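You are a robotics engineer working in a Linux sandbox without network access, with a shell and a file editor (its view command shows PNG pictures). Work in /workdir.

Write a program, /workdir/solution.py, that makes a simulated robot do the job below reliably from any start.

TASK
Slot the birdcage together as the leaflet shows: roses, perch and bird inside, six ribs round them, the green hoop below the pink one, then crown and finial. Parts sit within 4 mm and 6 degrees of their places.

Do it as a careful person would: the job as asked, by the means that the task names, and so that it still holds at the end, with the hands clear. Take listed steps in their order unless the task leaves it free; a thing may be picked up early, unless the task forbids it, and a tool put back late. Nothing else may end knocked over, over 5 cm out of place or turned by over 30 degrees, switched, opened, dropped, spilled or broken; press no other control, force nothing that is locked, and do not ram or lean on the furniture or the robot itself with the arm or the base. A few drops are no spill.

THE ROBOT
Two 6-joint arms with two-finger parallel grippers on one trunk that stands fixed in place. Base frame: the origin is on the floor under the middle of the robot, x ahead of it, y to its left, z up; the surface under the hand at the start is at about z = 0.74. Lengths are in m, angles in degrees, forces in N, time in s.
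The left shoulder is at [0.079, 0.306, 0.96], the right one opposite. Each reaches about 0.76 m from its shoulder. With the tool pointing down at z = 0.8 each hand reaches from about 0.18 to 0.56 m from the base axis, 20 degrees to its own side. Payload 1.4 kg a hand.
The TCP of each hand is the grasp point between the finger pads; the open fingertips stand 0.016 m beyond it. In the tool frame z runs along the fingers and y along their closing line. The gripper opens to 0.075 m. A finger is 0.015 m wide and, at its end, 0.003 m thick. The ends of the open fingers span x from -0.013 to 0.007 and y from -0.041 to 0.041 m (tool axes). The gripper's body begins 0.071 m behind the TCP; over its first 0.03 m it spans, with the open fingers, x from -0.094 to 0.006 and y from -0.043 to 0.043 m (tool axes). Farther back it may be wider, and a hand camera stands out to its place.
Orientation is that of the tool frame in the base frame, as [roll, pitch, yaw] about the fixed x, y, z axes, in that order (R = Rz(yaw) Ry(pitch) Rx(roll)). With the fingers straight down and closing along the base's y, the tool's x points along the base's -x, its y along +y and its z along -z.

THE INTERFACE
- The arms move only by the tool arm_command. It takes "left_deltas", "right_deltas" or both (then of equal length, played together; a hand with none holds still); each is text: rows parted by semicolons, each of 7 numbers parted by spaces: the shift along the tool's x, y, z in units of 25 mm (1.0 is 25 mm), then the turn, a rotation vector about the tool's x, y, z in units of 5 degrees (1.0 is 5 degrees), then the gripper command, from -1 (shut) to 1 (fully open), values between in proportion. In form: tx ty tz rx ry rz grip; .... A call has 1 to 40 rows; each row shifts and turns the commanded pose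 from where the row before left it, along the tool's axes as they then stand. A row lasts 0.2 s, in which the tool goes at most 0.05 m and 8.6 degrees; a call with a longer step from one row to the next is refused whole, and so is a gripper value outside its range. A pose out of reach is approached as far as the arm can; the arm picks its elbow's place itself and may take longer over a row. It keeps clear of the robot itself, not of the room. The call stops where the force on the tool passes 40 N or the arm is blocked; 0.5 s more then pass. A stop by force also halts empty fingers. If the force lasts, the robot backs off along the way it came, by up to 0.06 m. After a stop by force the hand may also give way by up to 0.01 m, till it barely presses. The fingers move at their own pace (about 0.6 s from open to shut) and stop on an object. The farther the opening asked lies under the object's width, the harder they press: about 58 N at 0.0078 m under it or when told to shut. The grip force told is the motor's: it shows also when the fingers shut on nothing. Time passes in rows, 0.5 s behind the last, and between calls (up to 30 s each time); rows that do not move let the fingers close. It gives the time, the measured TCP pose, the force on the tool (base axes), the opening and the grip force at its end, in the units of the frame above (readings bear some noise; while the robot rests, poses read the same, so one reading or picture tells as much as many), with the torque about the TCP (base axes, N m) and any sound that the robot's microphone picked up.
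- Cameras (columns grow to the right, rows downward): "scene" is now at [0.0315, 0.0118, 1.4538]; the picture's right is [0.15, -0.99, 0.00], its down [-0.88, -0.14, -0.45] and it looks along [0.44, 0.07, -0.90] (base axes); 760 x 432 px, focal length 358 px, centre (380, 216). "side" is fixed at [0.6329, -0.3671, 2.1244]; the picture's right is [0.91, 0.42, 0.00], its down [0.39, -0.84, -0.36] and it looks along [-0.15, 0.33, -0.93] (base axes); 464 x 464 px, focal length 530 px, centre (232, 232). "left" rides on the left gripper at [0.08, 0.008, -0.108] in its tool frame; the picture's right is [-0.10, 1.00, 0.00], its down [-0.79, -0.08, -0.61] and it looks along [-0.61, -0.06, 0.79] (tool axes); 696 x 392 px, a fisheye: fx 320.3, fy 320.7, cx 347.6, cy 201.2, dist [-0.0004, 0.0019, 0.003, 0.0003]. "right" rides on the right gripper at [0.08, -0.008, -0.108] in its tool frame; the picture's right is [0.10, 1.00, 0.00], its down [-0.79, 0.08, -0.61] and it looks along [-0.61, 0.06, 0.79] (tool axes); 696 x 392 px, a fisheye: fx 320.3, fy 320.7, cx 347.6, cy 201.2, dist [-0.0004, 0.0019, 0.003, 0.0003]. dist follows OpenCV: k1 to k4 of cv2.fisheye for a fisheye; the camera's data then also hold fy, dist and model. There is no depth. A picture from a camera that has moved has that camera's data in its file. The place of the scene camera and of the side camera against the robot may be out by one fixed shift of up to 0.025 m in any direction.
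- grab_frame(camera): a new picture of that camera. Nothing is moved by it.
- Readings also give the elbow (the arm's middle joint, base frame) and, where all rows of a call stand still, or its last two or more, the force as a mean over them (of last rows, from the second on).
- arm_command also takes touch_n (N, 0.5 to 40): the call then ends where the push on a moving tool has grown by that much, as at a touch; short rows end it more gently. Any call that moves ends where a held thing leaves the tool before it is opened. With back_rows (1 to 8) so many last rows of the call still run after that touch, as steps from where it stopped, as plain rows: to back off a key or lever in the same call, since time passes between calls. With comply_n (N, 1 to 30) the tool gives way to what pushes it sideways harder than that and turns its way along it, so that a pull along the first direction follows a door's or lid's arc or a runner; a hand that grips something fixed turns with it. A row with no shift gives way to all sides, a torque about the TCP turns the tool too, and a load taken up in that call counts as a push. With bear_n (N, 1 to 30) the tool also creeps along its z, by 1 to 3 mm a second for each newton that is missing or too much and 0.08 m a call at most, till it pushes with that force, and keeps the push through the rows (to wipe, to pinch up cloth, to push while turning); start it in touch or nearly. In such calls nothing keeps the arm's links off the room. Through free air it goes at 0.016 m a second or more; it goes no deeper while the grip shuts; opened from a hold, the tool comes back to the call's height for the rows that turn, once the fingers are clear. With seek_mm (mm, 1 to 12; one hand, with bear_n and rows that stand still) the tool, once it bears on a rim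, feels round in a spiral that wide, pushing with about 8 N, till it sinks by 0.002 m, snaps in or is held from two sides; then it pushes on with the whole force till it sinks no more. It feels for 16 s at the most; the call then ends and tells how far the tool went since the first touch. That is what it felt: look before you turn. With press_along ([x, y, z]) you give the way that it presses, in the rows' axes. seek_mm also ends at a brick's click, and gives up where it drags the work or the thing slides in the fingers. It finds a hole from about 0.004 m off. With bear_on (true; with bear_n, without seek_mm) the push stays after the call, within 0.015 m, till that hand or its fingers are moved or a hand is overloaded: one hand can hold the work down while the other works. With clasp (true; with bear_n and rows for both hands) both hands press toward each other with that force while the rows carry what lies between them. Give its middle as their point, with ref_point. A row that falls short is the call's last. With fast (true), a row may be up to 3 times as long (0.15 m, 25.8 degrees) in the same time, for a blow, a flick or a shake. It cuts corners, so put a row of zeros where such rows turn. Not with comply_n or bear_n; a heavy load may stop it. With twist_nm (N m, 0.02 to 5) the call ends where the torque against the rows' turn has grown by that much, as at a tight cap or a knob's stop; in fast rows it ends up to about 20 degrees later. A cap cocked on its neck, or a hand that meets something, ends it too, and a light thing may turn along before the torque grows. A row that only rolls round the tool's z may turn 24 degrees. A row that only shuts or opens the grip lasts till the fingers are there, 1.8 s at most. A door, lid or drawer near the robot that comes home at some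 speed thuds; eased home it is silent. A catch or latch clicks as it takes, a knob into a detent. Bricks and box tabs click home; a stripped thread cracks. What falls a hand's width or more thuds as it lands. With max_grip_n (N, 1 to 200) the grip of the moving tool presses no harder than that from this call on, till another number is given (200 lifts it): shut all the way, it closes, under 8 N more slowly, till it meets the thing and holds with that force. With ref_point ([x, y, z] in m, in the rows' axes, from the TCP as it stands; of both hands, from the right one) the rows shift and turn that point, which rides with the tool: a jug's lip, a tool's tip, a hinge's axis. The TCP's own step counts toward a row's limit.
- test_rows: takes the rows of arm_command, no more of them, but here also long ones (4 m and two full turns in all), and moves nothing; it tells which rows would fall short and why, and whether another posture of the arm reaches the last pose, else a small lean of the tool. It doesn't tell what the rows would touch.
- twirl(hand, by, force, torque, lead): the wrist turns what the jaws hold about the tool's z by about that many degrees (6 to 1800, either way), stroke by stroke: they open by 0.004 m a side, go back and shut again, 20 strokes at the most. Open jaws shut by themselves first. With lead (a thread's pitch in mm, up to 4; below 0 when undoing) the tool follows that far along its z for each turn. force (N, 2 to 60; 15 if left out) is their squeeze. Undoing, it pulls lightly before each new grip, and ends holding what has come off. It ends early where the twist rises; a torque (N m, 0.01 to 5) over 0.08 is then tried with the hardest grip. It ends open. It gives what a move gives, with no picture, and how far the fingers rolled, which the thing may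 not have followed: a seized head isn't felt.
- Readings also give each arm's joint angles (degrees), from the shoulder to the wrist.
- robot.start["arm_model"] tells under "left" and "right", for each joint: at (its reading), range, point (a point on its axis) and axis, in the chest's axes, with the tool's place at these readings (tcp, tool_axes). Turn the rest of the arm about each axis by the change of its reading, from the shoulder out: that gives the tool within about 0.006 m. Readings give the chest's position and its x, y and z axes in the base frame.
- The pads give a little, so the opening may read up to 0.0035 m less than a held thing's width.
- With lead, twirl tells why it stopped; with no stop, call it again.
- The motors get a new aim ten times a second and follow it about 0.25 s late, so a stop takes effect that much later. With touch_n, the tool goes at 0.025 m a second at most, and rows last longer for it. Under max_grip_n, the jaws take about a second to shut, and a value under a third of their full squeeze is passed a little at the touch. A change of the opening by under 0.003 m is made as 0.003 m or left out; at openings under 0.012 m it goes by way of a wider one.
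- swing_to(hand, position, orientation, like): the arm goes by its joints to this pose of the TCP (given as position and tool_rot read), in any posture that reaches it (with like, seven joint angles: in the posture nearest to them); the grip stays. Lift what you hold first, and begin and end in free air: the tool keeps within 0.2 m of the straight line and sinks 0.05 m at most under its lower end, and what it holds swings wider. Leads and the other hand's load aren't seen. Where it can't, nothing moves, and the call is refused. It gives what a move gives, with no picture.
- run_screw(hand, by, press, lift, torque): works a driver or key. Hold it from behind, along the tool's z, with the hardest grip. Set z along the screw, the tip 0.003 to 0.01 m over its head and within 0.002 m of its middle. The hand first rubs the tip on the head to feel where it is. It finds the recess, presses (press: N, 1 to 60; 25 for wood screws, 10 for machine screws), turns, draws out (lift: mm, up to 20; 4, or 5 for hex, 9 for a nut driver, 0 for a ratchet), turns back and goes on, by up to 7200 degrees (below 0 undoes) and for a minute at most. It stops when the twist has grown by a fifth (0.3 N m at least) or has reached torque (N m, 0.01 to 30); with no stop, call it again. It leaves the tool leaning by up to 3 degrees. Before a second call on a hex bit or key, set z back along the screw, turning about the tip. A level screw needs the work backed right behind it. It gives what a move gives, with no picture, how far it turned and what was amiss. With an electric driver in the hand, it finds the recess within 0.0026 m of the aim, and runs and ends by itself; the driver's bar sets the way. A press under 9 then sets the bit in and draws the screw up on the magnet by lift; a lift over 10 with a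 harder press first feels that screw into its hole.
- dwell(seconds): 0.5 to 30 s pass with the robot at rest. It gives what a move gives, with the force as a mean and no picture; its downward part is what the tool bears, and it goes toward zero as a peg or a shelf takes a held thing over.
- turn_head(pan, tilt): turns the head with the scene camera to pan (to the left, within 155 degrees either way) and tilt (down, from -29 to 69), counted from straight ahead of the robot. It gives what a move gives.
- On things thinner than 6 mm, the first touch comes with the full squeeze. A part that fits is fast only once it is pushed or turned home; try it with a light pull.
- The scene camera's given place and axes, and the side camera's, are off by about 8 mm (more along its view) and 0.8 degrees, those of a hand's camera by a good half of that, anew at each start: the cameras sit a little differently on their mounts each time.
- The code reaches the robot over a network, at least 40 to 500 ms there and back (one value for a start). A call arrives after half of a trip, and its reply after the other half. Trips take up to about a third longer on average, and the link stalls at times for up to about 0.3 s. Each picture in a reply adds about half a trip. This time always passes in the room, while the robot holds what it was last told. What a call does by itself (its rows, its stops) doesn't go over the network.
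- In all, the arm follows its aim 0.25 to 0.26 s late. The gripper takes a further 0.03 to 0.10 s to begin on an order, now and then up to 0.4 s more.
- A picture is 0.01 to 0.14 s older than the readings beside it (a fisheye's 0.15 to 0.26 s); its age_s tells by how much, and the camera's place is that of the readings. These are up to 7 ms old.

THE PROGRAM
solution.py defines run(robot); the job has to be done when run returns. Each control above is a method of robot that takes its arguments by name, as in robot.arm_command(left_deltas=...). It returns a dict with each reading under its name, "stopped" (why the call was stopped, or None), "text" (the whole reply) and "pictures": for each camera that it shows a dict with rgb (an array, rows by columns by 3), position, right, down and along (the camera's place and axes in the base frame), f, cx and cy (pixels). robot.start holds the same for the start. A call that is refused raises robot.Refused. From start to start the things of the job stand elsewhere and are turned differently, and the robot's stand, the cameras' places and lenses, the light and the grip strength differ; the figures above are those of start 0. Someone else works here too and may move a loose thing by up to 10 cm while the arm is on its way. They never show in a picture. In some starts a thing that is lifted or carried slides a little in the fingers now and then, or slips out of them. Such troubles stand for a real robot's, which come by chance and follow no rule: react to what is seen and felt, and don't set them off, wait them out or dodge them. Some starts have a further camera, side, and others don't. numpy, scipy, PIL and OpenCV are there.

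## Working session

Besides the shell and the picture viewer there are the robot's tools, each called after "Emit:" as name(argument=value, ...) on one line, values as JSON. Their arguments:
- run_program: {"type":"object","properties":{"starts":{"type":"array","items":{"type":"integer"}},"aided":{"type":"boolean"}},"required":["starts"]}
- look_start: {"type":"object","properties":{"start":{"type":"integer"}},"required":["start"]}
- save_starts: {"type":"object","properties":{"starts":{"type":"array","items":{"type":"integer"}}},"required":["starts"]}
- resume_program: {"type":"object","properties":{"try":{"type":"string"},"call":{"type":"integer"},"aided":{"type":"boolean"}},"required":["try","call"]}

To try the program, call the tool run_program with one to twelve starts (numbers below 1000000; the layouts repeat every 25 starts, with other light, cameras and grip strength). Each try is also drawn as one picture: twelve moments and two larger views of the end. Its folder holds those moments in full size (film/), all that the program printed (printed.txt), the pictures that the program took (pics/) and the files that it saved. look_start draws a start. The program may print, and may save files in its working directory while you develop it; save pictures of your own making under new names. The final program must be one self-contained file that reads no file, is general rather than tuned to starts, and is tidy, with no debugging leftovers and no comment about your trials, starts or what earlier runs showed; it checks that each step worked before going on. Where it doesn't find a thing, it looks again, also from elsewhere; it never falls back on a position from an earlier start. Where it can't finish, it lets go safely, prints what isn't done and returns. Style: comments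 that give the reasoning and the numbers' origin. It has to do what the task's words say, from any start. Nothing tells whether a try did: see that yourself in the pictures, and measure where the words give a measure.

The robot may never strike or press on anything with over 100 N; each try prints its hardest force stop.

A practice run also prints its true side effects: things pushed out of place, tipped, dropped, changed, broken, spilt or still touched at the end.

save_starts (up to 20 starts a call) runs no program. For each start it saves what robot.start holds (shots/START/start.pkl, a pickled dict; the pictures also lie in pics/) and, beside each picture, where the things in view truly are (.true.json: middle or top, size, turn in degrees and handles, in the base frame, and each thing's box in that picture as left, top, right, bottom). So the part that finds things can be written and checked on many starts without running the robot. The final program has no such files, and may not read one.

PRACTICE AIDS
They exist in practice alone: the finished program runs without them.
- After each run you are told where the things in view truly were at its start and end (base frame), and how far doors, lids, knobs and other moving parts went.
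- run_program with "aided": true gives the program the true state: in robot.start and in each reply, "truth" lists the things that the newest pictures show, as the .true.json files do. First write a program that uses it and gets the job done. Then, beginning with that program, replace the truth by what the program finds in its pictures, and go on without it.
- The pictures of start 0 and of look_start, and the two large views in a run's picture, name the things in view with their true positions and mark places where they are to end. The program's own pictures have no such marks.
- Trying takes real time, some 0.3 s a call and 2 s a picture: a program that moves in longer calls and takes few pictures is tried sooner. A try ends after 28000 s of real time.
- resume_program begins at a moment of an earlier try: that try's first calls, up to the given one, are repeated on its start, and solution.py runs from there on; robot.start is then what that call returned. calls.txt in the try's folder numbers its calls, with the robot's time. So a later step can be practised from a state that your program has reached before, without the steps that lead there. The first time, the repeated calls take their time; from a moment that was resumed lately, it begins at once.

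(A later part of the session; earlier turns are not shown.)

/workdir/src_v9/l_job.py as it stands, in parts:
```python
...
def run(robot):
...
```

```bash
cd /workdir; cat src/g_room.py src/h_rig.py
```

```text
# ----------------------------------------------------------------------------------------------
# Clearance. An arm is a set of balls; what stands around is a cloud of surface points.
# ----------------------------------------------------------------------------------------------

CAMERA_RADIUS = 22


@functools.lru_cache(256)
def gripper_balls(opening):
    """Centres in the tool's frame and radii, for the fingers, the body, the camera and its stalk."""
    balls, z = [], 14.8
    while z > -62:
        back, thick = (np.interp(-z, -FINGER[:, 0], FINGER[:, k]) for k in (1, 2))
        r = thick / 2
        count = int((FINGER_FRONT - back - thick) / max(4, 1.4 * r)) + 2
        balls += [(x, side * (opening / 2 + r), z, r)
                  for x in np.linspace(FINGER_FRONT - r, back + r, count) for side in (-1, 1)]
        z -= max(3.5, 1.3 * r)
    balls += [(x, y, -75, 16) for x in (-8, -30, -52, -76) for y in (-35, -12, 12, 35)]
    balls += [(-44, 0, z, 32) for z in (-105, -130, -155, -180)]
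    balls += [(x, 0, -120, 10) for x in (0, 15, 30, 45, 60)] + [(82, y, -110, CAMERA_RADIUS) for y in (-6, 6)]
    balls = np.array(balls)
    return balls[:, :3], balls[:, 3]


OUTERMOST = np.array([[0, 0, 14, 0], [82, 0, -110, CAMERA_RADIUS], [-44, 0, -180, 32],
                      *([x, y, -75, 16] for x in (-8, -76) for y in (-35, 35))], float)


def place_all(poses, points):
    return points @ np.swapaxes(poses[:, :3, :3], 1, 2) + poses[:, None, :3, 3]


def arm_balls(hand, board, poses, opening, load=None):
    """The whole arm's balls in the board's frame, for an array of tool poses. load: a solid and its pose in the tool."""
    points, axes, _ = chain(hand, joints_for(hand, board @ poses)[0])
    shoulder, elbow, wrist, fork = points[:, 1], points[:, 2], points[:, 3], points[:, 4]
    links = np.stack([shoulder + s * (elbow - shoulder) for s in (0.4, 0.7, 1)]
                     + [elbow + s * (wrist - elbow) for s in (0.2, 0.4, 0.6, 0.8, 1)]
                     + [fork + out * axes[:, 4] for out in (35, 62)], 1)               # the wrist's yaw motor
    centres, radii = gripper_balls(round(opening))
    if load is not None:
        skin = carry(load[1], load[0].skin(5.0))
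        centres, radii = np.r_[centres, skin], np.r_[radii, np.zeros(len(skin))]
    return (np.concatenate([place_all(poses, centres), carry(inverse(board), links)], 1),
            np.r_[radii, 48, 48, 52, 48, 45, 45, 42, 42, 38, 42])


def gaps_to_arm(centres, radii, other_arm):
    """The gap from each ball of each row to another arm's balls.

    The robot refuses to bring two arms' links, which are the balls over 35 mm, within some 30 mm of each other."""
    others, sizes = other_arm
    links, their_links = radii > 35, sizes > 35
    apart = (cdist(centres.reshape(-1, 3), others) - sizes).reshape(*centres.shape[:2], -1)
    return np.minimum(apart[..., their_links].min(-1) - 30 * links, apart[..., ~their_links].min(-1) - 8 * links) - radii


BEAM_FRONT, BEAM_Z = 165, (790, 856)      # base frame: the beam that both arms stand on, as their cameras see it
BEAM = Solid([(block([-50, BEAM_FRONT], [-450, 450], BEAM_Z), "dark")])
LEAFLET_FRONT = MAT[1] + 45               # the leaflet stands behind the mat


class Room:
    """What a hand has to keep clear of: things as (solid, pose) pairs, and perhaps the other arm's balls."""

    CUBE, CUBES, CORNER = 5, (140, 280, 70), np.array([-400, -700, -30])

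    def __init__(self, board, things, other_arm=None):
        self.board, self.other_arm = board, other_arm
        self.tree = cKDTree(np.vstack([np.zeros((0, 3))] + [carry(T, solid.skin()) for solid, T in things]),
                            leafsize=32, balanced_tree=False, compact_nodes=False)
        self.field = np.zeros(self.CUBES, np.float32)         # distances from the cubes' middles, filled in as needed

    def _distance(self, points, slack=0.0):
        return np.minimum(self.tree.query(points, eps=slack, distance_upper_bound=95)[0], 95)

    def _rough_distance(self, points):
        cubes = np.clip(((points - self.CORNER) / self.CUBE).astype(int), 0, np.array(self.CUBES) - 1)
        index = np.ravel_multi_index(np.moveaxis(cubes, -1, 0), self.CUBES)
        new = np.unique(index[self.field.flat[index] == 0])
        middles = (np.transpose(np.unravel_index(new, self.CUBES)) + 0.5) * self.CUBE + self.CORNER
        self.field.flat[new] = self._distance(middles, 0.15)
        return self.field.flat[index]

    def ball_gaps(self, centres, radii, exact_under=None):
        """The gap round each ball of each row. It is exact for the row's nearest balls, or else under exact_under."""
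        gap = self._rough_distance(centres) - radii
        near = gap < (np.minimum(gap.min(1, keepdims=True), 25) if exact_under is None else exact_under) + self.CUBE
        gap[near] = self._distance(centres[near]) - radii[np.nonzero(near)[1]]
        # It does no harm if a fingertip or a load grazes the mat, so for them it counts as a little lower.
        gap = np.minimum(gap, centres[..., 2] - ground_under(centres) - radii + 2.5 * (radii < 3))
        gap = np.minimum(gap, np.maximum(LEAFLET_FRONT - centres[..., 0], centres[..., 2] - 350) - radii)
        x, _, z = np.moveaxis(carry(self.board, centres), -1, 0)
        # The robot refuses to bring a gripper within some 13 mm of the beam; the cameras' balls hold 5 of these already.
        beam = np.hypot(np.maximum(x - BEAM_FRONT, 0), z - np.clip(z, *BEAM_Z)) - np.where(radii == CAMERA_RADIUS, 8, 13)
        gap = np.minimum(gap, beam - radii)
        return gap if self.other_arm is None or not len(gap) else np.minimum(gap, gaps_to_arm(centres, radii, self.other_arm))

    def gaps(self, centres, radii):
        """The least gap for each row of balls; gaps over 30 mm aren't told apart."""
        return np.minimum(self.ball_gaps(centres, radii).min(1), 30)

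    def roughly_clear(self, poses, margin):
        """A quick first sieve for tool poses, by the gripper's outermost balls alone."""
        return self.gaps(place_all(poses, OUTERMOST[:, :3]), OUTERMOST[:, 3]) > margin

    def clearance(self, hand, poses, opening, load=None):
        """For each tool pose the least gap round the arm and its load."""
        return self.gaps(*arm_balls(hand, self.board, poses, opening, load)) if len(poses) else np.zeros(0)

    def outer_clearance(self, hand, poses):
        """The same for all that lies behind the fingers, whose balls are the larger ones."""
        if not len(poses):
            return np.zeros(0)
        centres, radii = arm_balls(hand, self.board, poses, 0)
        return self.gaps(centres[:, radii > 15], radii[radii > 15])


def straight(A, B, step=10.0):
    """Poses on the straight way from A to B, without A."""
    change = step_between(A, B)
    count = int(max(np.linalg.norm(change[:3]) / step, np.linalg.norm(change[3:]) / 3)) + 1
    return np.array([nudged(A, change * k / count) for k in range(1, count + 1)])


def evenly(a, b):
    """Postures at most 2 degrees apart that turn each joint evenly from a to b, without a."""
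    count = int(np.abs(b - a).max() / 2) + 1
    return a + np.arange(1, count + 1)[:, None] / count * (b - a)


def grow_route(starts, goals, free):
    """Postures from one of the starts to one of the goals with free(a, b) between each two, or None.

    Two trees grow towards random postures and towards each other till they meet (RRT-Connect)."""
    trees, dice = [[[q] for q in starts], [[q] for q in goals]], np.random.default_rng(2)

    def extend(tree, target):
        route = min(tree, key=lambda r: np.abs(r[-1] - target).max())
        for q in [*evenly(route[-1], target)[5:-1:6], target]:
            if not free(route[-1], q):
                return route, False
            route = [*route, q]
            tree.append(route)
        return route, True

    for k in range(400):
        target = starts[0] + dice.random() * (goals[0] - starts[0]) + dice.normal(0, 15 + k / 10, 6)
        one, _ = extend(trees[k % 2], np.clip(target, JOINT_LOW + 20, JOINT_HIGH - 10))
        two, met = extend(trees[1 - k % 2], one[-1])
        if met:
            rest = (one + two[-2::-1])[::-1 if k % 2 else 1]
            route = [rest.pop(0)]
            while rest:
                rest = rest[next(j for j in reversed(range(len(rest))) if j == 0 or free(route[-1], rest[j])):]
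                route.append(rest.pop(0))
            return route
    return None


def find_way(room, hand, A, B, opening, load, roundabout, share=1.0):
    """A way from A to B that stays in reach and keeps its distance from everything, or None. Without
    roundabout only plain ways are tried: up or back, across, and down.

    The hand and its load keep 20 mm off and the arm's links 28, or a share of that. Near either end a ball may come
    12 mm closer than it is there, but no closer than the closest of them; further on it has to gain room steadily."""
    ends, radii = arm_balls(hand, room.board, np.array([A, B]), opening, load)
    gaps, wanted = room.ball_gaps(ends, radii, 40), np.where(radii > 25, 28, 20) * share
    at_ends = np.maximum(gaps.min(1, keepdims=True), gaps - 12 / share ** 2) - 1.5
    least_room = min(3.0, *joints_for(hand, room.board @ np.array([A, B]))[1]) - 1
    # The hand stays over the table, away from the robot's trunk and head.
    x, _, z = carry(room.board, [A[:3, 3], B[:3, 3]]).T
    least_x, most_z = min(200, *x - 30), max(1150, *z + 30)

    def fine(way):
        x, _, z = carry(room.board, way[:, :3, 3]).T
        if joints_for(hand, room.board @ way)[1].min() < least_room or x.min() < least_x or z.max() > most_z:
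            return False
        for k in range(min(4, len(way))):
            centres = arm_balls(hand, room.board, way[k::4], opening, load)[0]
            away = np.linalg.norm(centres[:, None] - ends, axis=-1)
            need = np.minimum(wanted, (at_ends + 0.25 * share * np.maximum(away - 25, 0)).min(1))
            if (room.ball_gaps(centres, radii, need) < need).any():
                return False
        return True

    def poses(postures):
        return inverse(room.board) @ chain(hand, postures)[2]

    def exits(T):
        """Postures that a straight move up or back along the fingers leads to."""
        moves = ((40, 0), (15, 40), (90, 0), (60, 60), (150, 0), (130, 70), (220, 30))
        stops = [U for up, back in moves for U in [shifted(T, Z * up - T[:3, 2] * back)] if fine(straight(T, U))]
        return joints_for(hand, room.board @ np.array([T, *stops]))[0]

    def free(a, b):
        return fine(poses(evenly(a, b)))

    starts, goals = exits(A), exits(B)
    pairs = sorted(itertools.product(starts, goals), key=lambda p: np.abs(np.diff([starts[0], *p, goals[0]], axis=0)).max(1).sum())
    route = next((pair for pair in pairs if free(*pair)), None) or roundabout and grow_route(starts, goals, free)
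    if not route:
        return find_way(room, hand, A, B, opening, load, True, 0.5) if roundabout and share == 1 else None
    return np.concatenate([straight(A, poses(route[0])), *(poses(evenly(a, b)) for a, b in zip(route, route[1:])),
                           straight(poses(route[-1]), B)])
# ----------------------------------------------------------------------------------------------
# The robot, seen from the board: true poses go in and come out, rows and readings stay in here.
# ----------------------------------------------------------------------------------------------

class Trouble(Exception):
    """A step did not work out; the caller looks again and tries anew."""


class Rig:
    def __init__(self, robot):
        self.robot, self.reply = robot, robot.start
        first = {name: View(robot.start["pictures"][name]) for name in ("scene", *HANDS)}
        self.white = dict.fromkeys(first, np.float32([180, 180, 180]))
        self.mount, self.finger_views = dict(MOUNT), {hand: [] for hand in HANDS}
        self.board, places = find_board(first.values()), []         # in the base frame
        self.floor = np.eye(4)                                      # the cage's floor, in the board's frame
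        for name, view in first.items():
            self._balance(name, view)
            view.T = inverse(self.board) @ view.told
            fit = locate_camera(view, spread_of(20, 2.5), self.fixtures(), self.floor)
            if fit.support > 0.62:
                places.append(step_between(self.board, view.told @ inverse(fit.T)) * [1, 1, 0, 0, 0, 1])
        self.board = nudged(self.board, np.median(places or [np.zeros(6)], 0))
        self.anchor = self.board                                    # the board's pose that the arms' errors count from
        self.blocked = False                                        # whether a move has fallen short lately
        self.knocks = dict.fromkeys(HANDS, 0)                       # how many moves in a row the robot had to break off
        self.error = {hand: ArmError(hand, self.reading(hand)) for hand in HANDS}
        self.aim = {hand: self.reading(hand) for hand in HANDS}     # where the rows are thought to have sent the tool
        self.asked = dict.fromkeys(HANDS, WIDEST)                   # the opening that the rows ask for
        self.first_views = [self._from_hand(hand, first[hand], self.fixtures(), (), spread_of(4, 0.5)) for hand in HANDS]
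        self.first_views.append(self._from_head(first["scene"], self.fixtures()))

    def fixtures(self):
        return [(WOODWORK, np.eye(4)), (FLOOR, self.floor)]

    def reading(self, hand):
        R = Rotation.from_euler("xyz", self.reply[hand + "_tool_rot"], degrees=True).as_matrix()
        return pose(R, np.array(self.reply[hand + "_position"]) * 1000)

    def opening(self, hand):
        return self.reply[hand + "_grip_width"] * 1000

    def force(self, hand):
        return np.linalg.norm(self.reply[hand + "_wrist_force"])

    def is_stuck(self, hand):
        """After three knocks in a row, a fourth move would only knock again."""
        return self.knocks[hand] >= 3

    def tool(self, hand):
        return inverse(self.anchor) @ self.error[hand].true_pose(self.reading(hand))[0]

    def balls(self, hand):
        centres, radii = arm_balls(hand, self.board, self.tool(hand)[None], self.opening(hand))
        return centres[0], radii

    def look(self, camera, things, cage):
        """A new picture, located against the board. things may hide the board's marks; cage is what is built so far."""
        def grab():
            return View(self.robot.grab_frame(camera=camera)["pictures"][camera])

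        if camera not in HANDS:
            return self._from_head(grab(), things)
        view = self._from_hand(camera, grab(), things, cage, spread_of(2, 0.3))
        if view.has_mat and not view.located:
            # Either the picture caught the arm before it was at rest, or the board has been pushed.
            view = self._from_hand(camera, grab(), things, cage, spread_of(12, 1.5))
        return view

    def _balance(self, camera, view):
        white = white_of(view)
        self.white[camera] = self.white[camera] if white is None else white
        view.balanced = view.rgb / self.white[camera]

    def _mark_arms(self, view, hands):
        view.screens = [(gripper_solid(round(self.opening(hand))), self.tool(hand)) for hand in HANDS]
        view.screens.append((BEAM, inverse(self.board)))
        centres, radii = map(np.concatenate, zip(*map(self.balls, hands)))
        view.arms = centres[radii > 20], radii[radii > 20] + 5

    def _from_head(self, view, things):
        self._balance("scene", view)
        self._mark_arms(view, HANDS)
        view.T = inverse(self.board) @ view.told
        fit = locate_camera(view, spread_of(20, 2.5), things, self.floor)
        view.T, view.located = fit.T, fit.support > LOCATED
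        return view

    def _expect(self, hand, view):
        self._mark_arms(view, [OTHER[hand]])
        view.tool = self.tool(hand)
        view.T = view.tool @ self.mount[hand]

    def doubt(self, hand, point):
        """The covariance of the tool's pose, for steps about a point."""
        covariance = spread_turned(self.error[hand].true_pose(self.reading(hand))[1], self.board[:3, :3].T)
        return spread_at(covariance, point - self.tool(hand)[:3, 3])

    def _from_hand(self, hand, view, things, cage, leeway):
        """Finds where a hand's picture was taken from, and learns the arm's error from that."""
        self._balance(hand, view)
        view.opening = self.opening(hand)
        if len(self.finger_views[hand]) < 4 and self.asked[hand] > 30:
            self.finger_views[hand].append(view)
            self.mount[hand] = find_mount(hand, self.finger_views[hand])[0]
        self._expect(hand, view)
        spread = 2 * self.doubt(hand, view.T[:3, 3]) + leeway
        fit = locate_camera(view, spread, things, self.floor)
        view.has_mat = fit.count > 80
        if view.has_mat:
            fit = fit if fit.support > LOCATED else locate_camera(view, spread, things)     # the floor may have been nudged
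            view.located, noise = fit.support > LOCATED and fit.count > 80, 0.3 * fit.covariance + spread_of(0.1, 0.03)
        else:
            # The cage itself has to serve, though its parts have play and their edges are fainter.
            fit = locate_camera(view, spread, things, self.floor, cage)
            view.located, noise = fit.support > 0.5 and fit.count > 100, 2 * fit.covariance + spread_of(0.5, 0.1)
        if view.located:
            found = fit.T @ inverse(self.mount[hand])
            noise = spread_at(noise, (found - fit.T)[:3, 3])
            # What the arm's own error can't account for is put down to the board, which lies loose on the table.
            surprise, doubt = step_between(found, view.tool), self.doubt(hand, view.tool[:3, 3]) + noise
            if view.has_mat and np.linalg.norm(surprise[:2]) > 3 + 3 * np.sqrt(np.trace(doubt[:2, :2])):
                self.anchor = self.anchor @ nudged(np.eye(4), surprise * [1, 1, 0, 0, 0, 1], found[:3, 3])
            self.correct(hand, view, found, noise)
        return view

    def correct(self, hand, view, found, noise):
        """Takes in where the tool was found to be, and sets the picture that it has just taken right by that."""
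        self.error[hand].learn(self.reading(hand), self.anchor @ found, spread_turned(noise, self.board[:3, :3]))
        # The robot's limits go by its readings, so plans need the board where the readings of both arms put it.
        self.board = shifted(self.anchor, -np.mean([error.mean_shift() for error in self.error.values()], 0))
        misread = joints_for(hand, self.board @ found)[0] - joints_for(hand, self.reading(hand))[0]
        MISREAD[hand] += (misread - MISREAD[hand]) / min(len(self.error[hand].sights), 12)      # a running mean
        self._expect(hand, view)

    def send(self, hand, aims, pace=40.0, opening=None, pressing=False, **options):
        """Plays rows through these poses, which are readings, at pace mm a row (one for all, or one each); then sets
        the jaws to opening. Returns why the robot stopped or fell short, or None."""
        def size(A, B, mm):
            change = step_between(A, B)
            return max(np.linalg.norm(change[:3]) / mm, np.linalg.norm(change[3:]) / min(8.0, mm / 3))

        if aims and self.is_stuck(hand):
            raise Trouble("the %s arm is stuck" % hand)
        wanted, aims, stops = aims, [within_reach(hand, aim) for aim in aims], [self.aim[hand]]
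        lack = np.linalg.norm((wanted[-1] - aims[-1])[:3, 3]) if aims else 0
        self.blocked |= lack > 1.5
        for aim, after, mm in zip(aims, [*aims[1:], None], np.broadcast_to(pace, len(aims))):
            if after is None or size(stops[-1], after, mm) > 1:
                change, count = step_between(stops[-1], aim), int(size(stops[-1], aim, mm)) + 1
                stops += [nudged(stops[-1], change * k / count) for k in range(1, count + 1)]
        rows = [(B, inverse(A) @ B, self.asked[hand]) for A, B in zip(stops, stops[1:])]
        if opening is not None and (opening != self.asked[hand] or not rows):
            rows.append((stops[-1], np.eye(4), opening))
        for first in range(0, len(rows), 40):
            part = rows[first:first + 40]
            text = "; ".join("%.4f " * 6 % (*S[:3, 3] / 25, *turn_of(S[:3, :3]) / 5) + "%.3f" % (2 * jaws / WIDEST - 1)
                             for _, S, jaws in part)
            self.reply = self.robot.arm_command(**{hand + "_deltas": text}, **options)
            # A row that is out of reach ends the call, but isn't told as a stop.
            short = next((why for key, why in self.reply.items() if "out of reach" in key), None)
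            stopped, read, error = self.reply["stopped"] or short, self.reading(hand), self.error[hand]
            self.blocked |= bool(short)
            if aims:
                self.knocks[hand] = self.knocks[hand] + 1 if re.search("its limit|blocked", self.reply["stopped"] or "") else 0
            if stopped:
                self.aim[hand] = read
                error.moved_to(read)
                return stopped
            for aim, _, _ in part[:-1]:
                if abs(joints_for(hand, aim)[0][0] - error.last_joints[0]) > 0.5:
                    error.moved_to(aim)
            error.moved_to(read)
            self.aim[hand], _, self.asked[hand] = part[-1]
            if not pressing:
                # A free tool comes to rest a millimetre off its aim, now here, now there; a larger miss means
                # that the aim wasn't where it was thought to be.
                miss = step_between(self.aim[hand], read)
                self.aim[hand] = nudged(self.aim[hand], miss * (1.0 if np.abs(miss).max() > 3 else 0.6))
        return "it is out of reach" if lack > 5 else None

    def follow(self, hand, way, **options):
        return self.send(hand, [self.error[hand].reading_for(self.anchor @ T) for T in way], **options)

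    def move(self, hand, goal, pace=12.0, **options):
        return self.follow(hand, straight(self.tool(hand), goal), pace=pace, **options)

    def shift(self, hand, *offsets, pace=12.0, **options):
        """Straight moves to these offsets from the present aim, so that nothing else is asked of the joints."""
        return self.send(hand, [shifted(self.aim[hand], self.board[:3, :3] @ by) for by in offsets], pace=pace, **options)

    def withdraw(self, hand, by):
        """A move from where the tool is rather than from its aim, so that it leaves off pressing and drags nothing."""
        return self.send(hand, [shifted(self.reading(hand), self.board[:3, :3] @ by)], pace=5)

    def settle(self, hand, goal, within, point=np.zeros(3), tries=3):
        """Sends the tool to goal again till a point that rides with it is within so many mm, height counting half."""
        for _ in range(tries):
            if np.linalg.norm((carry(goal, point) - carry(self.tool(hand), point)) * [1, 1, 0.5]) < within:
                return
            if self.move(hand, goal):
                raise Trouble("the %s hand was stopped" % hand)

    def set_jaws(self, hand, opening, force=200):
        self.asked[hand] = opening
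        self.send(hand, [], opening=opening, pressing=True, max_grip_n=force)
```

```bash
cd /workdir; cat src/i_grasps.py src/k_plan.py; ls src; head -c 1500 src/a_geom.py | head -5
```

```text
# ----------------------------------------------------------------------------------------------
# Grasps, and where each part belongs
# ----------------------------------------------------------------------------------------------

# G is the tool's pose in the part's frame. cost ranks them: 0 for a firm, plain hold, 3 for a makeshift.
Grasp = collections.namedtuple("Grasp", "G width cost")
SPARE = 18              # the jaws open by so much more than the part is wide, where there is room


def fan(centre, closing, width, cost=0.0, depths=(7,), both_ways=True, step=15):
    """All grasps that close along one line, the fingers coming from any side. depth: the line's z in the tool."""
    closing = unit(closing)
    first = unit(np.cross(closing, Z if abs(closing[2]) < 0.9 else X))
    grasps = []
    for y in (closing, -closing)[:1 + both_ways]:
        for angle, depth in itertools.product(range(0, 360, step), depths):
            z = turn(y * angle) @ first
            x = np.cross(y, z)
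            # The pad's middle lies further back in x the further up the finger it is.
            grasps.append(Grasp(pose(np.c_[x, y, z], np.array(centre) - depth * z + 0.3 * (14 - depth) * x), width,
                                cost + 0.15 * max(depth - 7, 0)))
    return grasps


def off_a_top(grasps, up, underside):
    """For a flat part that lies on the mat: these grasps raised till the fingertips end 1 mm over its underside."""
    raised = []
    for G, width, cost in grasps:
        if G[:3, 2] @ up < -0.6:
            lowest = (carry(G, FINGERTIP) @ up).min()
            raised.append(Grasp(shifted(G, up * (underside + 1 - lowest)), width, cost + 1))
    return raised


def rib_grasps():
    """By its faces at various heights, or, less firmly, by its edges. The lower, the nearer the hold is to the tab."""
    grasps = [g for r, z, cost in ((63, 22, 0.5), (60.5, 50, 0), (59, 75, 0), (55.5, 100, 0.2), (52.5, 120, 0.8), (24, 149, 3.5))
              for g in fan([r - SLOT_RADIUS, 0, z], Y, RIB_THICKNESS, cost, depths=(3, 9))]
    for r, z, width, cost in ((63.2, 22, 18, 2.4), (60, 58, 12.5, 2.8), (59, 75, 14, 3.0)):
        edges = fan([r - SLOT_RADIUS, 0, z], X, width, cost)
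        grasps += edges + off_a_top(edges, Y, -RIB_THICKNESS / 2) + off_a_top(edges, -Y, -RIB_THICKNESS / 2)
    return grasps


def bird_grasps():
    """Across the wings; by the tail; from the peg's tip to the back; from beak to tail; by the head; or round the
    breast, one pad in the hollow behind the head."""
    grasps = fan([-1, 0, 15], Y, 22, depths=(7, 11)) + fan([-22, 0, 16.5], [0.42, 0, 0.91], 2, 3.0, depths=(9, 13))
    grasps += fan([-2, 0, 8.5], [-0.15, 0, 1], 34, 3.5, depths=(8, 12)) + fan([0, 0, 22], [1, 0, 0.15], 53, 2.2, depths=(8, 12))
    grasps += [g for yaw in (50, 70, 90, 110, 130) for g in fan([13.5, 0, 27], heading(yaw), 14, 3.5, depths=(11,))]
    spine, nape = turn(-Y * 32)[:, 0], turn(-Y * 32)[:, 2]      # a plane square to nape touches both back and head
    for lean in range(-60, 61, 15):
        around = fan([8.3, 0, 18.5], turn(spine * lean) @ nape, 23, 1.0 + abs(lean) / 100, depths=(8, 12))
        grasps += [g for g in around if abs(g.G[:3, 2] @ spine) < 0.6]
    return grasps


def hoop_grasps(inner):
    return fan([-inner - 26, 0, 3], Y, 14, depths=(10, 13), step=5)


def without_clashes(kind, grasps):
    """Those grasps whose open fingers come in clear of the part itself, and that shut on nothing wider."""
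    tree, kept = cKDTree(SOLIDS[kind].skin(1.5)), []
    for grasp in grasps:
        gaps = []
        for opening, back in ((grasp.width + 4, 0), (grasp.width + SPARE, 15), (grasp.width + SPARE, 35)):
            centres, radii = gripper_balls(round(opening))
            gaps.append(tree.query(carry(grasp.G, centres - Z * back), distance_upper_bound=50)[0] - radii)
            gaps.append(gaps[-1][centres[:, 2] < -70] - 4)          # the body keeps further off than the fingers
        if np.concatenate(gaps).min() > 0:
            kept.append(grasp)
    return kept


# A round part's twins stand in for the grasps that close the other way round.
GRASPS = {kind: without_clashes(kind, grasps) for kind, grasps in {
    "rose": fan(Z * 15.5, Y, 27, depths=(5, 9), both_ways=False, step=10),
    "perch": (fan(Z * 46.5, Y, 16, depths=(7, 11), both_ways=False, step=10)
              + fan(Z * 24, Y, 14, 1.0, depths=(7, 11), both_ways=False, step=10)
              + fan(Z * 20.5, Z, 61, 3.0, depths=(10,), step=360)),                 # end to end
    "finial": fan(Z * 15, Y, 16, depths=(7, 11), both_ways=False, step=10),
    "crown": fan(Z * 6.5, Y, 55, depths=(10, 13), both_ways=False, step=10),
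    "bird": bird_grasps(),
    "rib": rib_grasps(),
    "green hoop": hoop_grasps(GREEN_INNER),
    "pink hoop": hoop_grasps(PINK_INNER),
}.items()}

ROUND, PEGGED = ("rose", "perch", "finial", "crown"), ("rose", "perch", "bird", "rib", "finial")


def twins(kind):
    """The turns that leave a part looking the same."""
    step = 15 if kind in ROUND else 180 if "hoop" in kind else 360
    return np.array([pose(turn(Z * a)) for a in range(0, 360, step)])


def in_slot(angle):
    return pose(turn(Z * angle), heading(angle) * SLOT_RADIUS + Z * FLOOR_TOP)


def over_floor(height, yaw=0.0):
    return pose(turn(Z * yaw), Z * (FLOOR_TOP + height))


# The leaflet's order. The far ribs go in first, while the near side is still open to reach through. The hoops lie on
# the ribs' two ledges with their tabs front and back, the crown on the ribs' shoulders; the bird looks to the right.
PLACES = ([("rose", pose(p=heading(angle) * ROSE_RADIUS + Z * FLOOR_TOP)) for angle in ROSE_ANGLES]
          + [("perch", over_floor(0)), ("bird", over_floor(51, -70))]
          + [("rib", in_slot(angle)) for angle in SLOT_ANGLES]
          + [("green hoop", over_floor(35)), ("pink hoop", over_floor(88)), ("crown", over_floor(155)),
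             ("finial", over_floor(176))])
IN_RACK = [pose(turn(Z * 180), [-14.3, 145 + 46 * k, RACK_TOP]) for k in range(6)]
ON_RAILS = {"green hoop": pose(p=[10, -187, 8]), "pink hoop": pose(p=[10, -366, 8])}


def first_place(kind):
    return [name for name, _ in PLACES].index(kind)


# How far above its place a part first has to fit (a peg's length; for the green hoop the upper ledge, for the pink one
# where the ribs' arcs begin), and how far above it the part is free to move sideways.
ENTRY = {"rose": 8, "perch": 10, "bird": 8, "rib": 18, "green hoop": 52, "pink hoop": 24, "crown": 10, "finial": 8}
FREE = {"rose": 20, "perch": 22, "bird": 18, "rib": 28, "green hoop": 145, "pink hoop": 93, "crown": 22, "finial": 18}
# The place whose part bears a kind, where that part has play in its own seat; and the place that, once filled, shuts it in.
BEARER = {"bird": 3, "finial": 13}
SHUT_IN_BY = {"rose": 8, "perch": 4, "bird": 8, "rib": 11, "green hoop": 12, "pink hoop": 13, "crown": 14}
STAND_OFF = 35          # the hand comes in, and backs off, by this much

# away is the direction from the tool's pose to its stand-off: back along the fingers, or else straight up.
Stance = collections.namedtuple("Stance", "cost hand grasp tool opening away")


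def moved(poses, by):
    poses = np.array(poses)
    poses[..., :3, 3] += by
    return poses


def backed(poses):
    return moved(poses, -STAND_OFF * poses[..., :3, 2])


def stand_off(stance):
    return shifted(stance.tool, STAND_OFF * stance.away)


def stances(room, hand, kind, T, lift, grasps, margin=1.0, turns=None):
    """The ways in which a hand can hold a part that is at T, open there, back off, and go up by lift; best first.

    Plans are made with a margin of 1; less is asked of a hold that is already taken, or where there is no other way.
    turns are further poses of the part, relative to T, that will do as well."""
    if not grasps:
        return []
    tools = (T @ (twins(kind) if turns is None else turns))[:, None] @ np.array([g.G for g in grasps])
    which, tools = np.tile(np.arange(len(grasps)), len(tools)), tools.reshape(-1, 4, 4)
    reach = np.minimum(*(joints_for(hand, room.board @ poses)[1] for poses in (tools, moved(tools, Z * lift))))
    left = reach > 7 * margin
    left[left] = room.roughly_clear(tools[left], 2 * margin)
    widths, itself, found = np.array([g.width for g in grasps])[which], cKDTree(carry(T, SOLIDS[kind].skin())), []

    def sieve(those, gaps, by, jaws):
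        gaps = np.minimum(gaps, room.clearance(hand, moved(tools[those], by), jaws))
        return those[gaps > 2.5 * margin], gaps[gaps > 2.5 * margin]

    for width in set(widths):
        rest, least = np.nonzero(left & (widths == width))[0], 30.0
        for up, jaws in ((0, width + 6), (lift / 2, width), (lift, width)):
            rest, least = sieve(rest, least, up * Z, jaws)
        for spare, upward in itertools.product((SPARE, 10, 6), (False, True)):
            away, opening = np.where(upward, Z, -tools[:, :3, 2]), min(width + spare, WIDEST)
            use = left[rest] & (joints_for(hand, room.board @ moved(tools[rest], STAND_OFF * away[rest]))[1] > 5 * margin)
            those, gaps = rest[use], least[use]
            for back in (0, 15, STAND_OFF):
                those, gaps = sieve(those, gaps, back * away[those], opening)
                if upward and back:
                    centres, radii = gripper_balls(round(opening))
                    apart = itself.query(place_all(moved(tools[those], back * Z), centres), distance_upper_bound=40)[0] - radii
                    those, gaps = those[apart.min(1) > 1.5], gaps[apart.min(1) > 1.5]
            # A hold turns out some degrees off the planned one, which swings the camera and the wrist by some 8 mm.
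            risks = max(margin - 0.4, 0) * np.maximum(10 - room.outer_clearance(hand, tools[those]), 0)
            for k, gap, risk in zip(those, gaps, risks):
                left[k], grasp = False, grasps[which[k]]
                cost = grasp.cost / 2 + (SPARE - spare) ** 2 / 45 + 0.2 * upward + 6 / gap + 25 / min(reach[k], 35) + risk
                found.append(Stance(cost, hand, grasp, tools[k], opening, away[k]))
    return sorted(found, key=lambda s: s.cost)


def best_of_each(stances_):
    """The cheapest stance for each hand and grasp, from a list that is sorted by cost."""
    best = {}
    for stance in stances_:
        best.setdefault((stance.hand, id(stance.grasp)), stance)
    return best
# ----------------------------------------------------------------------------------------------
# Planning. A part goes to its place in the hand that picks it up if one grasp serves at both ends;
# else it is stood where, and turned as, it can be taken better, or it changes hands in the air.
# ----------------------------------------------------------------------------------------------

PICK_LIFT = 30
SIGHT = np.array([-0.33, 0, 0.94])        # in the tool: the camera's best line of sight, clear of the fingertips

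Meeting = collections.namedtuple("Meeting", "cost hold giver_tool taker")
Relay = collections.namedtuple("Relay", "cost hold stance")


def either_hand(room, *what):
    return sorted((stance for hand in HANDS for stance in stances(room, hand, *what)), key=lambda s: s.cost)


def direct_pick(picks, placings):
    """The cheapest pick whose hand and grasp also serve at the place, as (cost, pick), or None."""
    best = best_of_each(placings)
    pairs = [(pick.cost + best[key].cost, pick) for key, pick in best_of_each(picks).items() if key in best]
    return min(pairs, key=lambda pair: pair[0], default=None)


@functools.lru_cache(2)
def giving_poses(hand):
    """Easy poses in the space that both arms share (base frame), with a cost that keeps the part low over the table."""
    turns = [tool_turn(*angles) for angles in itertools.product(range(-180, 180, 20), (15, 35, 55, 75), range(-90, 91, 30))]
    spots = np.array(list(itertools.product((290, 345, 400), range(-160, 161, 80), (830, 870, 920, 980))), float)
    poses = np.tile(np.eye(4), (len(spots), len(turns), 1, 1))
    poses[..., :3, :3], poses[..., :3, 3] = turns, spots[:, None]
    poses = poses.reshape(-1, 4, 4)
    reach = np.minimum(*(joints_for(hand, T)[1] for T in (poses, backed(poses))))
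    poses, reach = poses[reach > 15], reach[reach > 15]
    return poses, 25 / np.minimum(reach, 35) + (poses[:, 2, 3] - 830) / 100 + (400 - poses[:, 0, 3]) / 150


def gap_between_grippers(relative, widths):
    """The least gap while the taker comes in open and shuts, and the giver opens. relative: taker in giver."""
    gap = np.inf
    for giver, taker, back in ((SPARE, 0, 0), (0, SPARE, 0), (0, SPARE, 18), (0, 0, 0), (SPARE, 0, -18)):
        (a, r), (b, s) = (gripper_balls(round(min(w + spare, WIDEST))) for w, spare in zip(widths, (giver, taker)))
        gap = min(gap, (cdist(a + Z * min(back, 0), carry(relative, b - Z * max(back, 0))) - r[:, None] - s).min())
        if gap < 4:
            break
    return gap


def near_any(poses, others, mm, degrees):
    """Which of an array of poses lie within so many mm and degrees of one of the others."""
    others = np.reshape(others, (-1, 4, 4))
    cosines = (np.einsum("aij,bij->ab", poses[:, :3, :3], others[:, :3, :3]) - 1) / 2
    return ((cdist(poses[:, :3, 3], others[:, :3, 3]) < mm) & (cosines > np.cos(np.radians(degrees)))).any(1)


def blindness(eyes, points):
    """A cost for each pose of a hand's camera that misses its point, or has too little mat in view to be located by it."""
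    mat = np.tile(np.mgrid[-200:141:40, -440:441:40, :1].reshape(3, -1).T, (len(eyes), 1, 1))
    seen = (np.concatenate([points[:, None], mat], 1) - eyes[:, None, :3, 3]) @ eyes[:, :3, :3]
    outside = np.maximum(angle_between(seen, seen * [1, 0, 1]) - 33, angle_between(seen * [1, 0, 1], Z) - 53)
    steradians = 40 ** 2 * eyes[:, 2, 3] * np.sum((outside[:, 1:] < 0) / np.linalg.norm(seen[:, 1:], axis=-1) ** 3, 1)
    return np.clip(outside[:, 0] / 10, 0, 2) + 1.2 * (steradians < 0.12)


def find_meeting(room, kind, holds, takings, shunned=()):
    """The best way to pass a part from one of the holds to one of the takings of the other hand, or None.

    shunned are tool poses that the giver keeps away from."""
    solid, turns = SOLIDS[kind], twins(kind)[::3 if kind in ROUND else 1]
    pairs = [(hold.cost + taking.cost, hold, taking, inverse(hold.grasp.G) @ twin @ taking.grasp.G)
             for hold in best_of_each(holds).values() for taking in best_of_each(takings).values()
             if hold.hand != taking.hand for twin in turns]
    # Two grippers can't come from nearly the same side; and the further apart they hold, the safer.
    pairs = sorted((p for p in pairs if p[3][2, 2] < 0.6), key=lambda p: p[0] + 30 / (10 + np.linalg.norm(p[3][:3, 3])))
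    givers, found, tried = {}, [], 0
    for cost, hold, taking, relative in pairs[:3000]:
        gap = gap_between_grippers(relative, (hold.grasp.width, taking.grasp.width))
        if gap < 4:
            continue
        if hold.hand not in givers:
            poses, costs = giving_poses(hold.hand)
            poses = inverse(room.board) @ poses
            clear = room.roughly_clear(poses, 20) & ~near_any(poses, shunned, 70, 35)
            givers[hold.hand] = poses[clear], costs[clear]
        poses, costs = givers[hold.hand]
        takers = poses @ relative
        reach = np.minimum(*(joints_for(taking.hand, room.board @ T)[1] for T in (takers, backed(takers))))
        those = np.nonzero(reach > 12)[0]
        those = those[room.roughly_clear(takers[those], 20) & room.roughly_clear(backed(takers[those]), 15)]
        # The taker's camera should have the mat behind the part, and not the bright wall.
        costs = cost + 15 / min(gap, 25) + costs + 25 / np.clip(reach, 1, 35) + 1.5 * (takers[:, 2, :3] @ SIGHT + 1)
        opening, load = min(taking.grasp.width + SPARE, WIDEST), (solid, inverse(hold.grasp.G))
        for k in those[np.argsort(costs[those])[:12]]:
            (a, r), (b, s) = (arm_balls(hand, room.board, T[None], WIDEST) for hand, T in ((hold.hand, poses[k]), (taking.hand, takers[k])))
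            arms_apart = gaps_to_arm(a[:, r > 20], r[r > 20], (b[0, s > 20], s[s > 20])).min() > 10
            if (arms_apart and room.clearance(hold.hand, np.array([poses[k], backed(poses[k])]), 40, load).min() > 18
                    and room.clearance(taking.hand, np.array([takers[k], backed(takers[k])]), opening).min() > 15):
                found.append(Meeting(costs[k], hold, poses[k], taking._replace(tool=takers[k], opening=opening, away=-takers[k, :3, 2])))
                break
        tried += 1
        if len(found) >= 8 or tried > (40 if found else 200):
            break
    return min(found, key=lambda m: m.cost, default=None)


def go_betweens(kind, held, placings):
    """Holds of the other hand that leave room both for the present hold and for one that serves at the place."""
    def go_together(a, b):
        relatives = inverse(a.G) @ twins(kind)[::3 if kind in ROUND else 1] @ b.G
        return any(T[2, 2] < 0 and gap_between_grippers(T, (a.width, b.width)) > 6 for T in relatives)

    onward = [s.grasp for s in best_of_each(placings).values() if s.hand == held.hand][:6]
    return [Stance(g.cost / 2, OTHER[held.hand], g, None, None, None) for g in GRASPS[kind]
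            if go_together(held.grasp, g) and any(go_together(g, last) for last in onward)]


def free_spots(room, kind):
    """Places on the bare mat with room round them, those midway between the arms first, no two close together."""
    radius = min(SOLIDS[kind].radius, 35)
    spots = np.array([(x, y, 0.0) for x in range(-190, 121, 15) for y in range(-400, 401, 15)])
    spots = spots[in_box(spots, MAT, -radius - 8)]
    space = room.tree.query(spots)[0] - radius
    base = carry(room.board, spots)
    cost = np.hypot((base[:, 0] - 400) / 120, base[:, 1] / 200) + 15 / np.clip(space, 1, 40)
    chosen = []
    for k in np.argsort(cost):
        if space[k] > 8 and all(np.linalg.norm(spots[k] - spot) > 70 for spot in chosen):
            chosen.append(spots[k])
    return chosen[:7]


def find_relay(room, kind, holds, placings, rests, margin=1.0):
    """The best way to set a part down, from one of the holds and in one of the rests, to be taken straight to its place."""
    solid, found = SOLIDS[kind], []
    holds, placing_grasps = best_of_each(holds), list({id(s.grasp): s.grasp for s in placings}.values())[:16]
    for number, spot in enumerate(free_spots(room, kind)):
        for rest in rests:
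            for yaw in range(0, 1 if kind in ROUND and abs(rest[2, 2]) > 0.99 else 360, 30):
                R = turn(Z * yaw) @ rest
                T = pose(R, spot - (R @ solid.middle) * [1, 1, 0] - Z * (solid.all_corners @ R[2]).min())
                onward = direct_pick(either_hand(room, kind, T, PICK_LIFT, placing_grasps), placings)
                for hand in {hand for hand, _ in holds} if onward else ():
                    grasps = [hold.grasp for hold in holds.values() if hold.hand == hand][:8]
                    for stance in stances(room, hand, kind, T, PICK_LIFT, grasps, margin)[:20]:
                        hold = holds[hand, id(stance.grasp)]
                        found.append(Relay(hold.cost + stance.cost + onward[0] + 0.2 * number, hold, stance))
        if found:
            break
    return min(found, key=lambda r: r.cost, default=None)


def find_put_down(room, hand, kind, P, opening):
    """The stance that brings a held part lowest onto a free spot of the mat, however it then tips over, or None."""
    solid, found = SOLIDS[kind], []
    turns = np.array([tool_turn(*angles) for angles in itertools.product(range(-180, 180, 20), range(0, 81, 10), range(-90, 91, 30))])
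    corners, middle = place_all(np.array([pose(R) for R in turns]), carry(P, solid.all_corners)), turns @ carry(P, solid.middle)
    lowest = corners[..., 2].min(1)
    for number, spot in enumerate(free_spots(room, kind)):
        tools = np.tile(np.eye(4), (len(turns), 1, 1))
        tools[:, :3, :3], tools[:, :3, 3] = turns, spot - np.c_[middle[:, :2], lowest]
        those = np.nonzero(np.minimum(*(joints_for(hand, room.board @ T)[1] for T in (tools, backed(tools)))) > 7)[0]
        those = those[room.roughly_clear(tools[those], 3)]
        costs = (middle[:, 2] - lowest) / 10 + turns[:, 2, 2] + 0.3 * number
        those = those[np.argsort(costs[those])[:60]]
        those = those[np.minimum(room.clearance(hand, tools[those], opening, (solid, P)),
                                 room.clearance(hand, backed(tools[those]), opening)) > 2]
        found += [Stance(costs[k], hand, None, tools[k], opening, -turns[k, :, 2]) for k in those[:1]]
    return min(found, key=lambda s: s.cost, default=None)


def at_rest(kind, T, eye):
    """A fitted pose of a loose part, set right by what is known of how things lie. eye is where it was seen from."""
    solid, axis = SOLIDS[kind], T[:3, 2]
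    if kind in ROUND:
        # Its spin is free, and is chosen so that its y is level. A tilt that is close to a rest is that rest.
        tilt, level = angle_between(axis, Z), np.ptp(support_under(carry(T, solid.skin(5.0)))) == 0
        rest = min((rest[1] for rest in RESTS[kind]), key=lambda rest: abs(rest - tilt))
        tilt = rest if abs(rest - tilt) < 5 and (level or rest % 180 == 0) else tilt
        R = turn(Z * np.degrees(np.arctan2(axis[1], axis[0])) * (tilt % 180 != 0)) @ turn(Y * tilt)
        T = pose(R, carry(T, solid.middle) - R @ solid.middle)
    if kind in PEG_DEPTH and axis[2] > 0.97 and T[2, 3] - support_under(T[:3, 3]) < 4:
        return T                                                                # its peg is in a hole
    # A picture tells the distance least well, so the part slides along the line of sight till it just touches.
    points = carry(T, np.vstack([solid.skin(), solid.all_corners]))
    sunk, afloat = ((points[:, 2] - support_under(points, grow)).min() for grow in (-2.5, 2.5))
    sight = unit(eye - T[:3, 3])
    return shifted(T, -(sunk if -8 < sunk < 0 else afloat if 0 < afloat < 3 else 0) * sight / max(sight[2], 0.5))


def vantages(room, hand, now, points, screens, balls, across, shunned):
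    """Tool poses from which a hand's camera sees these points past screens and balls, best first.

    With across, a direction from which another camera looks, the best ones look at right angles to that.
    shunned are tool poses to keep away from."""
    turns = np.array([tool_turn(*angles) for angles in itertools.product(range(-180, 180, 15), range(0, 61, 12))])
    poses, costs, middle = [], [], points.mean(0)
    for distance, aside in itertools.product((170, 220, 270, 330, 400), (0, -0.4, 0.4)):
        sight = turns @ unit(SIGHT + Y * aside)
        T = np.tile(np.eye(4), (len(turns), 1, 1))
        T[:, :3, :3], T[:, :3, 3] = turns, middle - distance * sight - turns @ MOUNT[hand][:3, 3]
        cost = distance / 100 + abs(aside) + np.abs(angle_between(sight, -Z) - (30 if across is None else 55)) / 30
        poses.append(T), costs.append(cost + (0 if across is None else 3 * (sight @ unit(across)) ** 2))
    poses, costs = np.concatenate(poses), np.concatenate(costs)
    joints, reach = joints_for(hand, room.board @ poses)
    costs += np.abs(joints - joints_for(hand, room.board @ now)[0]).max(1) / 100 + near_any(poses, shunned, 60, 20)
    those = np.nonzero(reach > 8)[0]
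    those = those[room.roughly_clear(poses[those], 22)]
    those = those[np.argsort(costs[those])[:150]]
    costs[those] += blindness(poses[those] @ MOUNT[hand], np.tile(middle, (len(those), 1)))
    those = those[np.argsort(costs[those])]
    those = those[room.clearance(hand, poses[those], 50) > 20][:40]
    for k in those:
        costs[k] += 4 * (1 - in_sight(carry(poses[k], MOUNT[hand][:3, 3]), points, screens, balls).mean())
    return poses[those[np.argsort(costs[those])]]
a_geom.py
b_view.py
c_board.py
d_arm.py
e_shapes.py
f_fit.py
g_room.py
h_rig.py
i_grasps.py
j_find.py
k_plan.py
l_job.py
import collections
import contextlib
import copy
import functools
import itertools
```

```bash
cd /workdir; export OMP_NUM_THREADS=1 OPENBLAS_NUM_THREADS=1
python - <<'E'
s=open('src/a_geom.py').read()
doc='''"""Slots the birdcage together: roses, perch, bird, six ribs, green hoop, pink hoop, crown, finial.

The motors tell where a hand is only to some mm and degrees, and the pegs have about 1 mm of play. So all work is done
in the frame of the craft board: each picture is located against the mat's grid, which also teaches the arm's error, and
each part is found, in the hand too, by fitting its shape's outline to the picture. One hand lowers a part while the
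other watches from the side. Every step is checked by sight, and after any trouble the job goes on from what is then
seen. The file runs from the tools (poses, pictures, shapes, clearance) by way of planning to the job and run()."""

'''
if not s.startswith('"""'): open('src/a_geom.py','w').write(doc+s)
E
for r in 017_start27 017_start31 017_start46 021_start69 022_start35 022_start76 022_start69; do rm -rf runs/$r/shot*.pkl runs/$r/state*.pkl runs/$r/pics; done; rm -rf runs/021_start67/pics runs/022_start94/pics; du -sh .
python tools/t46.py 19 14 2>&1 | tail -12 | cut -c1-300; ls runs/022_start94 | grep -v -E "shot|state"; ls runs/021_start67/state* | sed -n '1p;40p;60p;$p'; cat tools/t48.py
```

```text
939M	.
14 rose t62/6s: PICK r l w27 @[-2,0,16] 50/-135/r-8 o45 c1.5 -> in 51/-31/r-8 o45 c1.7 
14 perch t88/8s: PICK p l w16 @[-4,0,47] 13/169/r2 o22 c8.4 -> in 71/-60/r-9 o34 c1.2 
14 bird t113/12s: Trying again, as neither hand can get at the bird
Trying again, as neither hand can get at the bird
Trying again, as neither hand can get at the bird
Trying again, as neither hand can get at the bird
Trying again, as neither hand can get at the bird
Trying again, as neither hand can get at the bird
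Trying again, as neither hand can get at the bird
too many

14 DONE 4/15 clock 167 calls 77 rows 530 pics 66 cpu 25
calls.pkl
calls.txt
film
film.png
log.txt
printed.txt
solution.py
runs/021_start67/state0005.pkl
runs/021_start67/state0467.pkl
runs/021_start67/state0538.pkl
# smoke test: replays the pictures of a run into the present code. usage: t48.py RUN state...
exec(open('/workdir/tools/t46.py').read().split("class NoError")[0])
import traceback
os.chdir('/tmp')
_d=open('/workdir/dev.py').read(); exec(_d[_d.index('def restore'):_d.index('_init=Job')])
run_=sys.argv[1]
class Replay(Bot):
    def __init__(s): s.n=s.rows=0; s.trace=[]; s.clock=0; s.block=dict.fromkeys(HANDS,0.)
    def set(s,rd): s.T={h:read_pose(rd,h) for h in HANDS}; s.w={h:rd[h+'_grip_width']*1000 for h in HANDS}
    def grab_frame(s,camera):
        for k in range(s.shots+1,s.shots+6):
            d=load(run_,k)
            if d['cam']==camera: break
        else: raise SystemExit('no shot')
        s.shots=k; s.set(d['read']); J.rig.reply=s.reply(); J.rig.aim={h:J.rig.reading(h) for h in HANDS}; print('shot',k,camera[0],end='; ')
        return dict(pictures={camera:d['pic']})
_co=Job.close_on
def close_on(s,p,st): s.rig.robot.block[st.hand]=st.grasp.width; h=_co(s,p,st); s.rig.robot.block[OTHER[st.hand]]=0; return h
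Job.close_on=close_on
_lg=Job.let_go
def let_go(s,st): s.rig.robot.block[st.hand]=0; _lg(s,st)
Job.let_go=let_go
_m=Job.measure
def measure(s,*w):
    r=_m(s,*w); print('measure %.2f'%s.hold.worth,[v.located for v in r],ps(s.hold.part.T)); return r
Job.measure=measure
for n in map(int,sys.argv[2:]):
    R=Replay(); J=restore('%s/state%04d.pkl'%(rundir(run_),n),R) if False else None
    d=pickle.load(open('%s/state%04d.pkl'%(rundir(run_),n),'rb')); d.setdefault('job',{}); d['rig'].setdefault('floor',np.eye(4)); d['job'].setdefault('failed',[]); d['job'].setdefault('last_pick',np.eye(4)); d['job'].setdefault('audit_due',False)
    if d['hold']: d['hold'].setdefault('plain',True); d['hold'].setdefault('worth',1.); d['hold'].setdefault('troubles',0)
    pickle.dump(d,open('/tmp/st.pkl','wb')); J=restore('/tmp/st.pkl',R); R.set(J.rig.reply); J.failed=[]
    if J.hold: R.block[J.hold.hand]=J.hold.width
    number=next(k for k in range(15) if not J.filling(k)); print('\n== state',n,number,PLACES[number][0])
    try:
        for _ in range(4):
            if J.filling(number): break
            try: J.pass_on(number) if J.hold else J.fetch(number)
            except Trouble as e: print('TROUBLE',e); J.regain(); break
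        if not J.hold: J.audit(); print('audit',[(p.kind,p.amiss) for p in J.parts if p.place is not None])
    except SystemExit as e: print(e)
    except Exception: traceback.print_exc()
```

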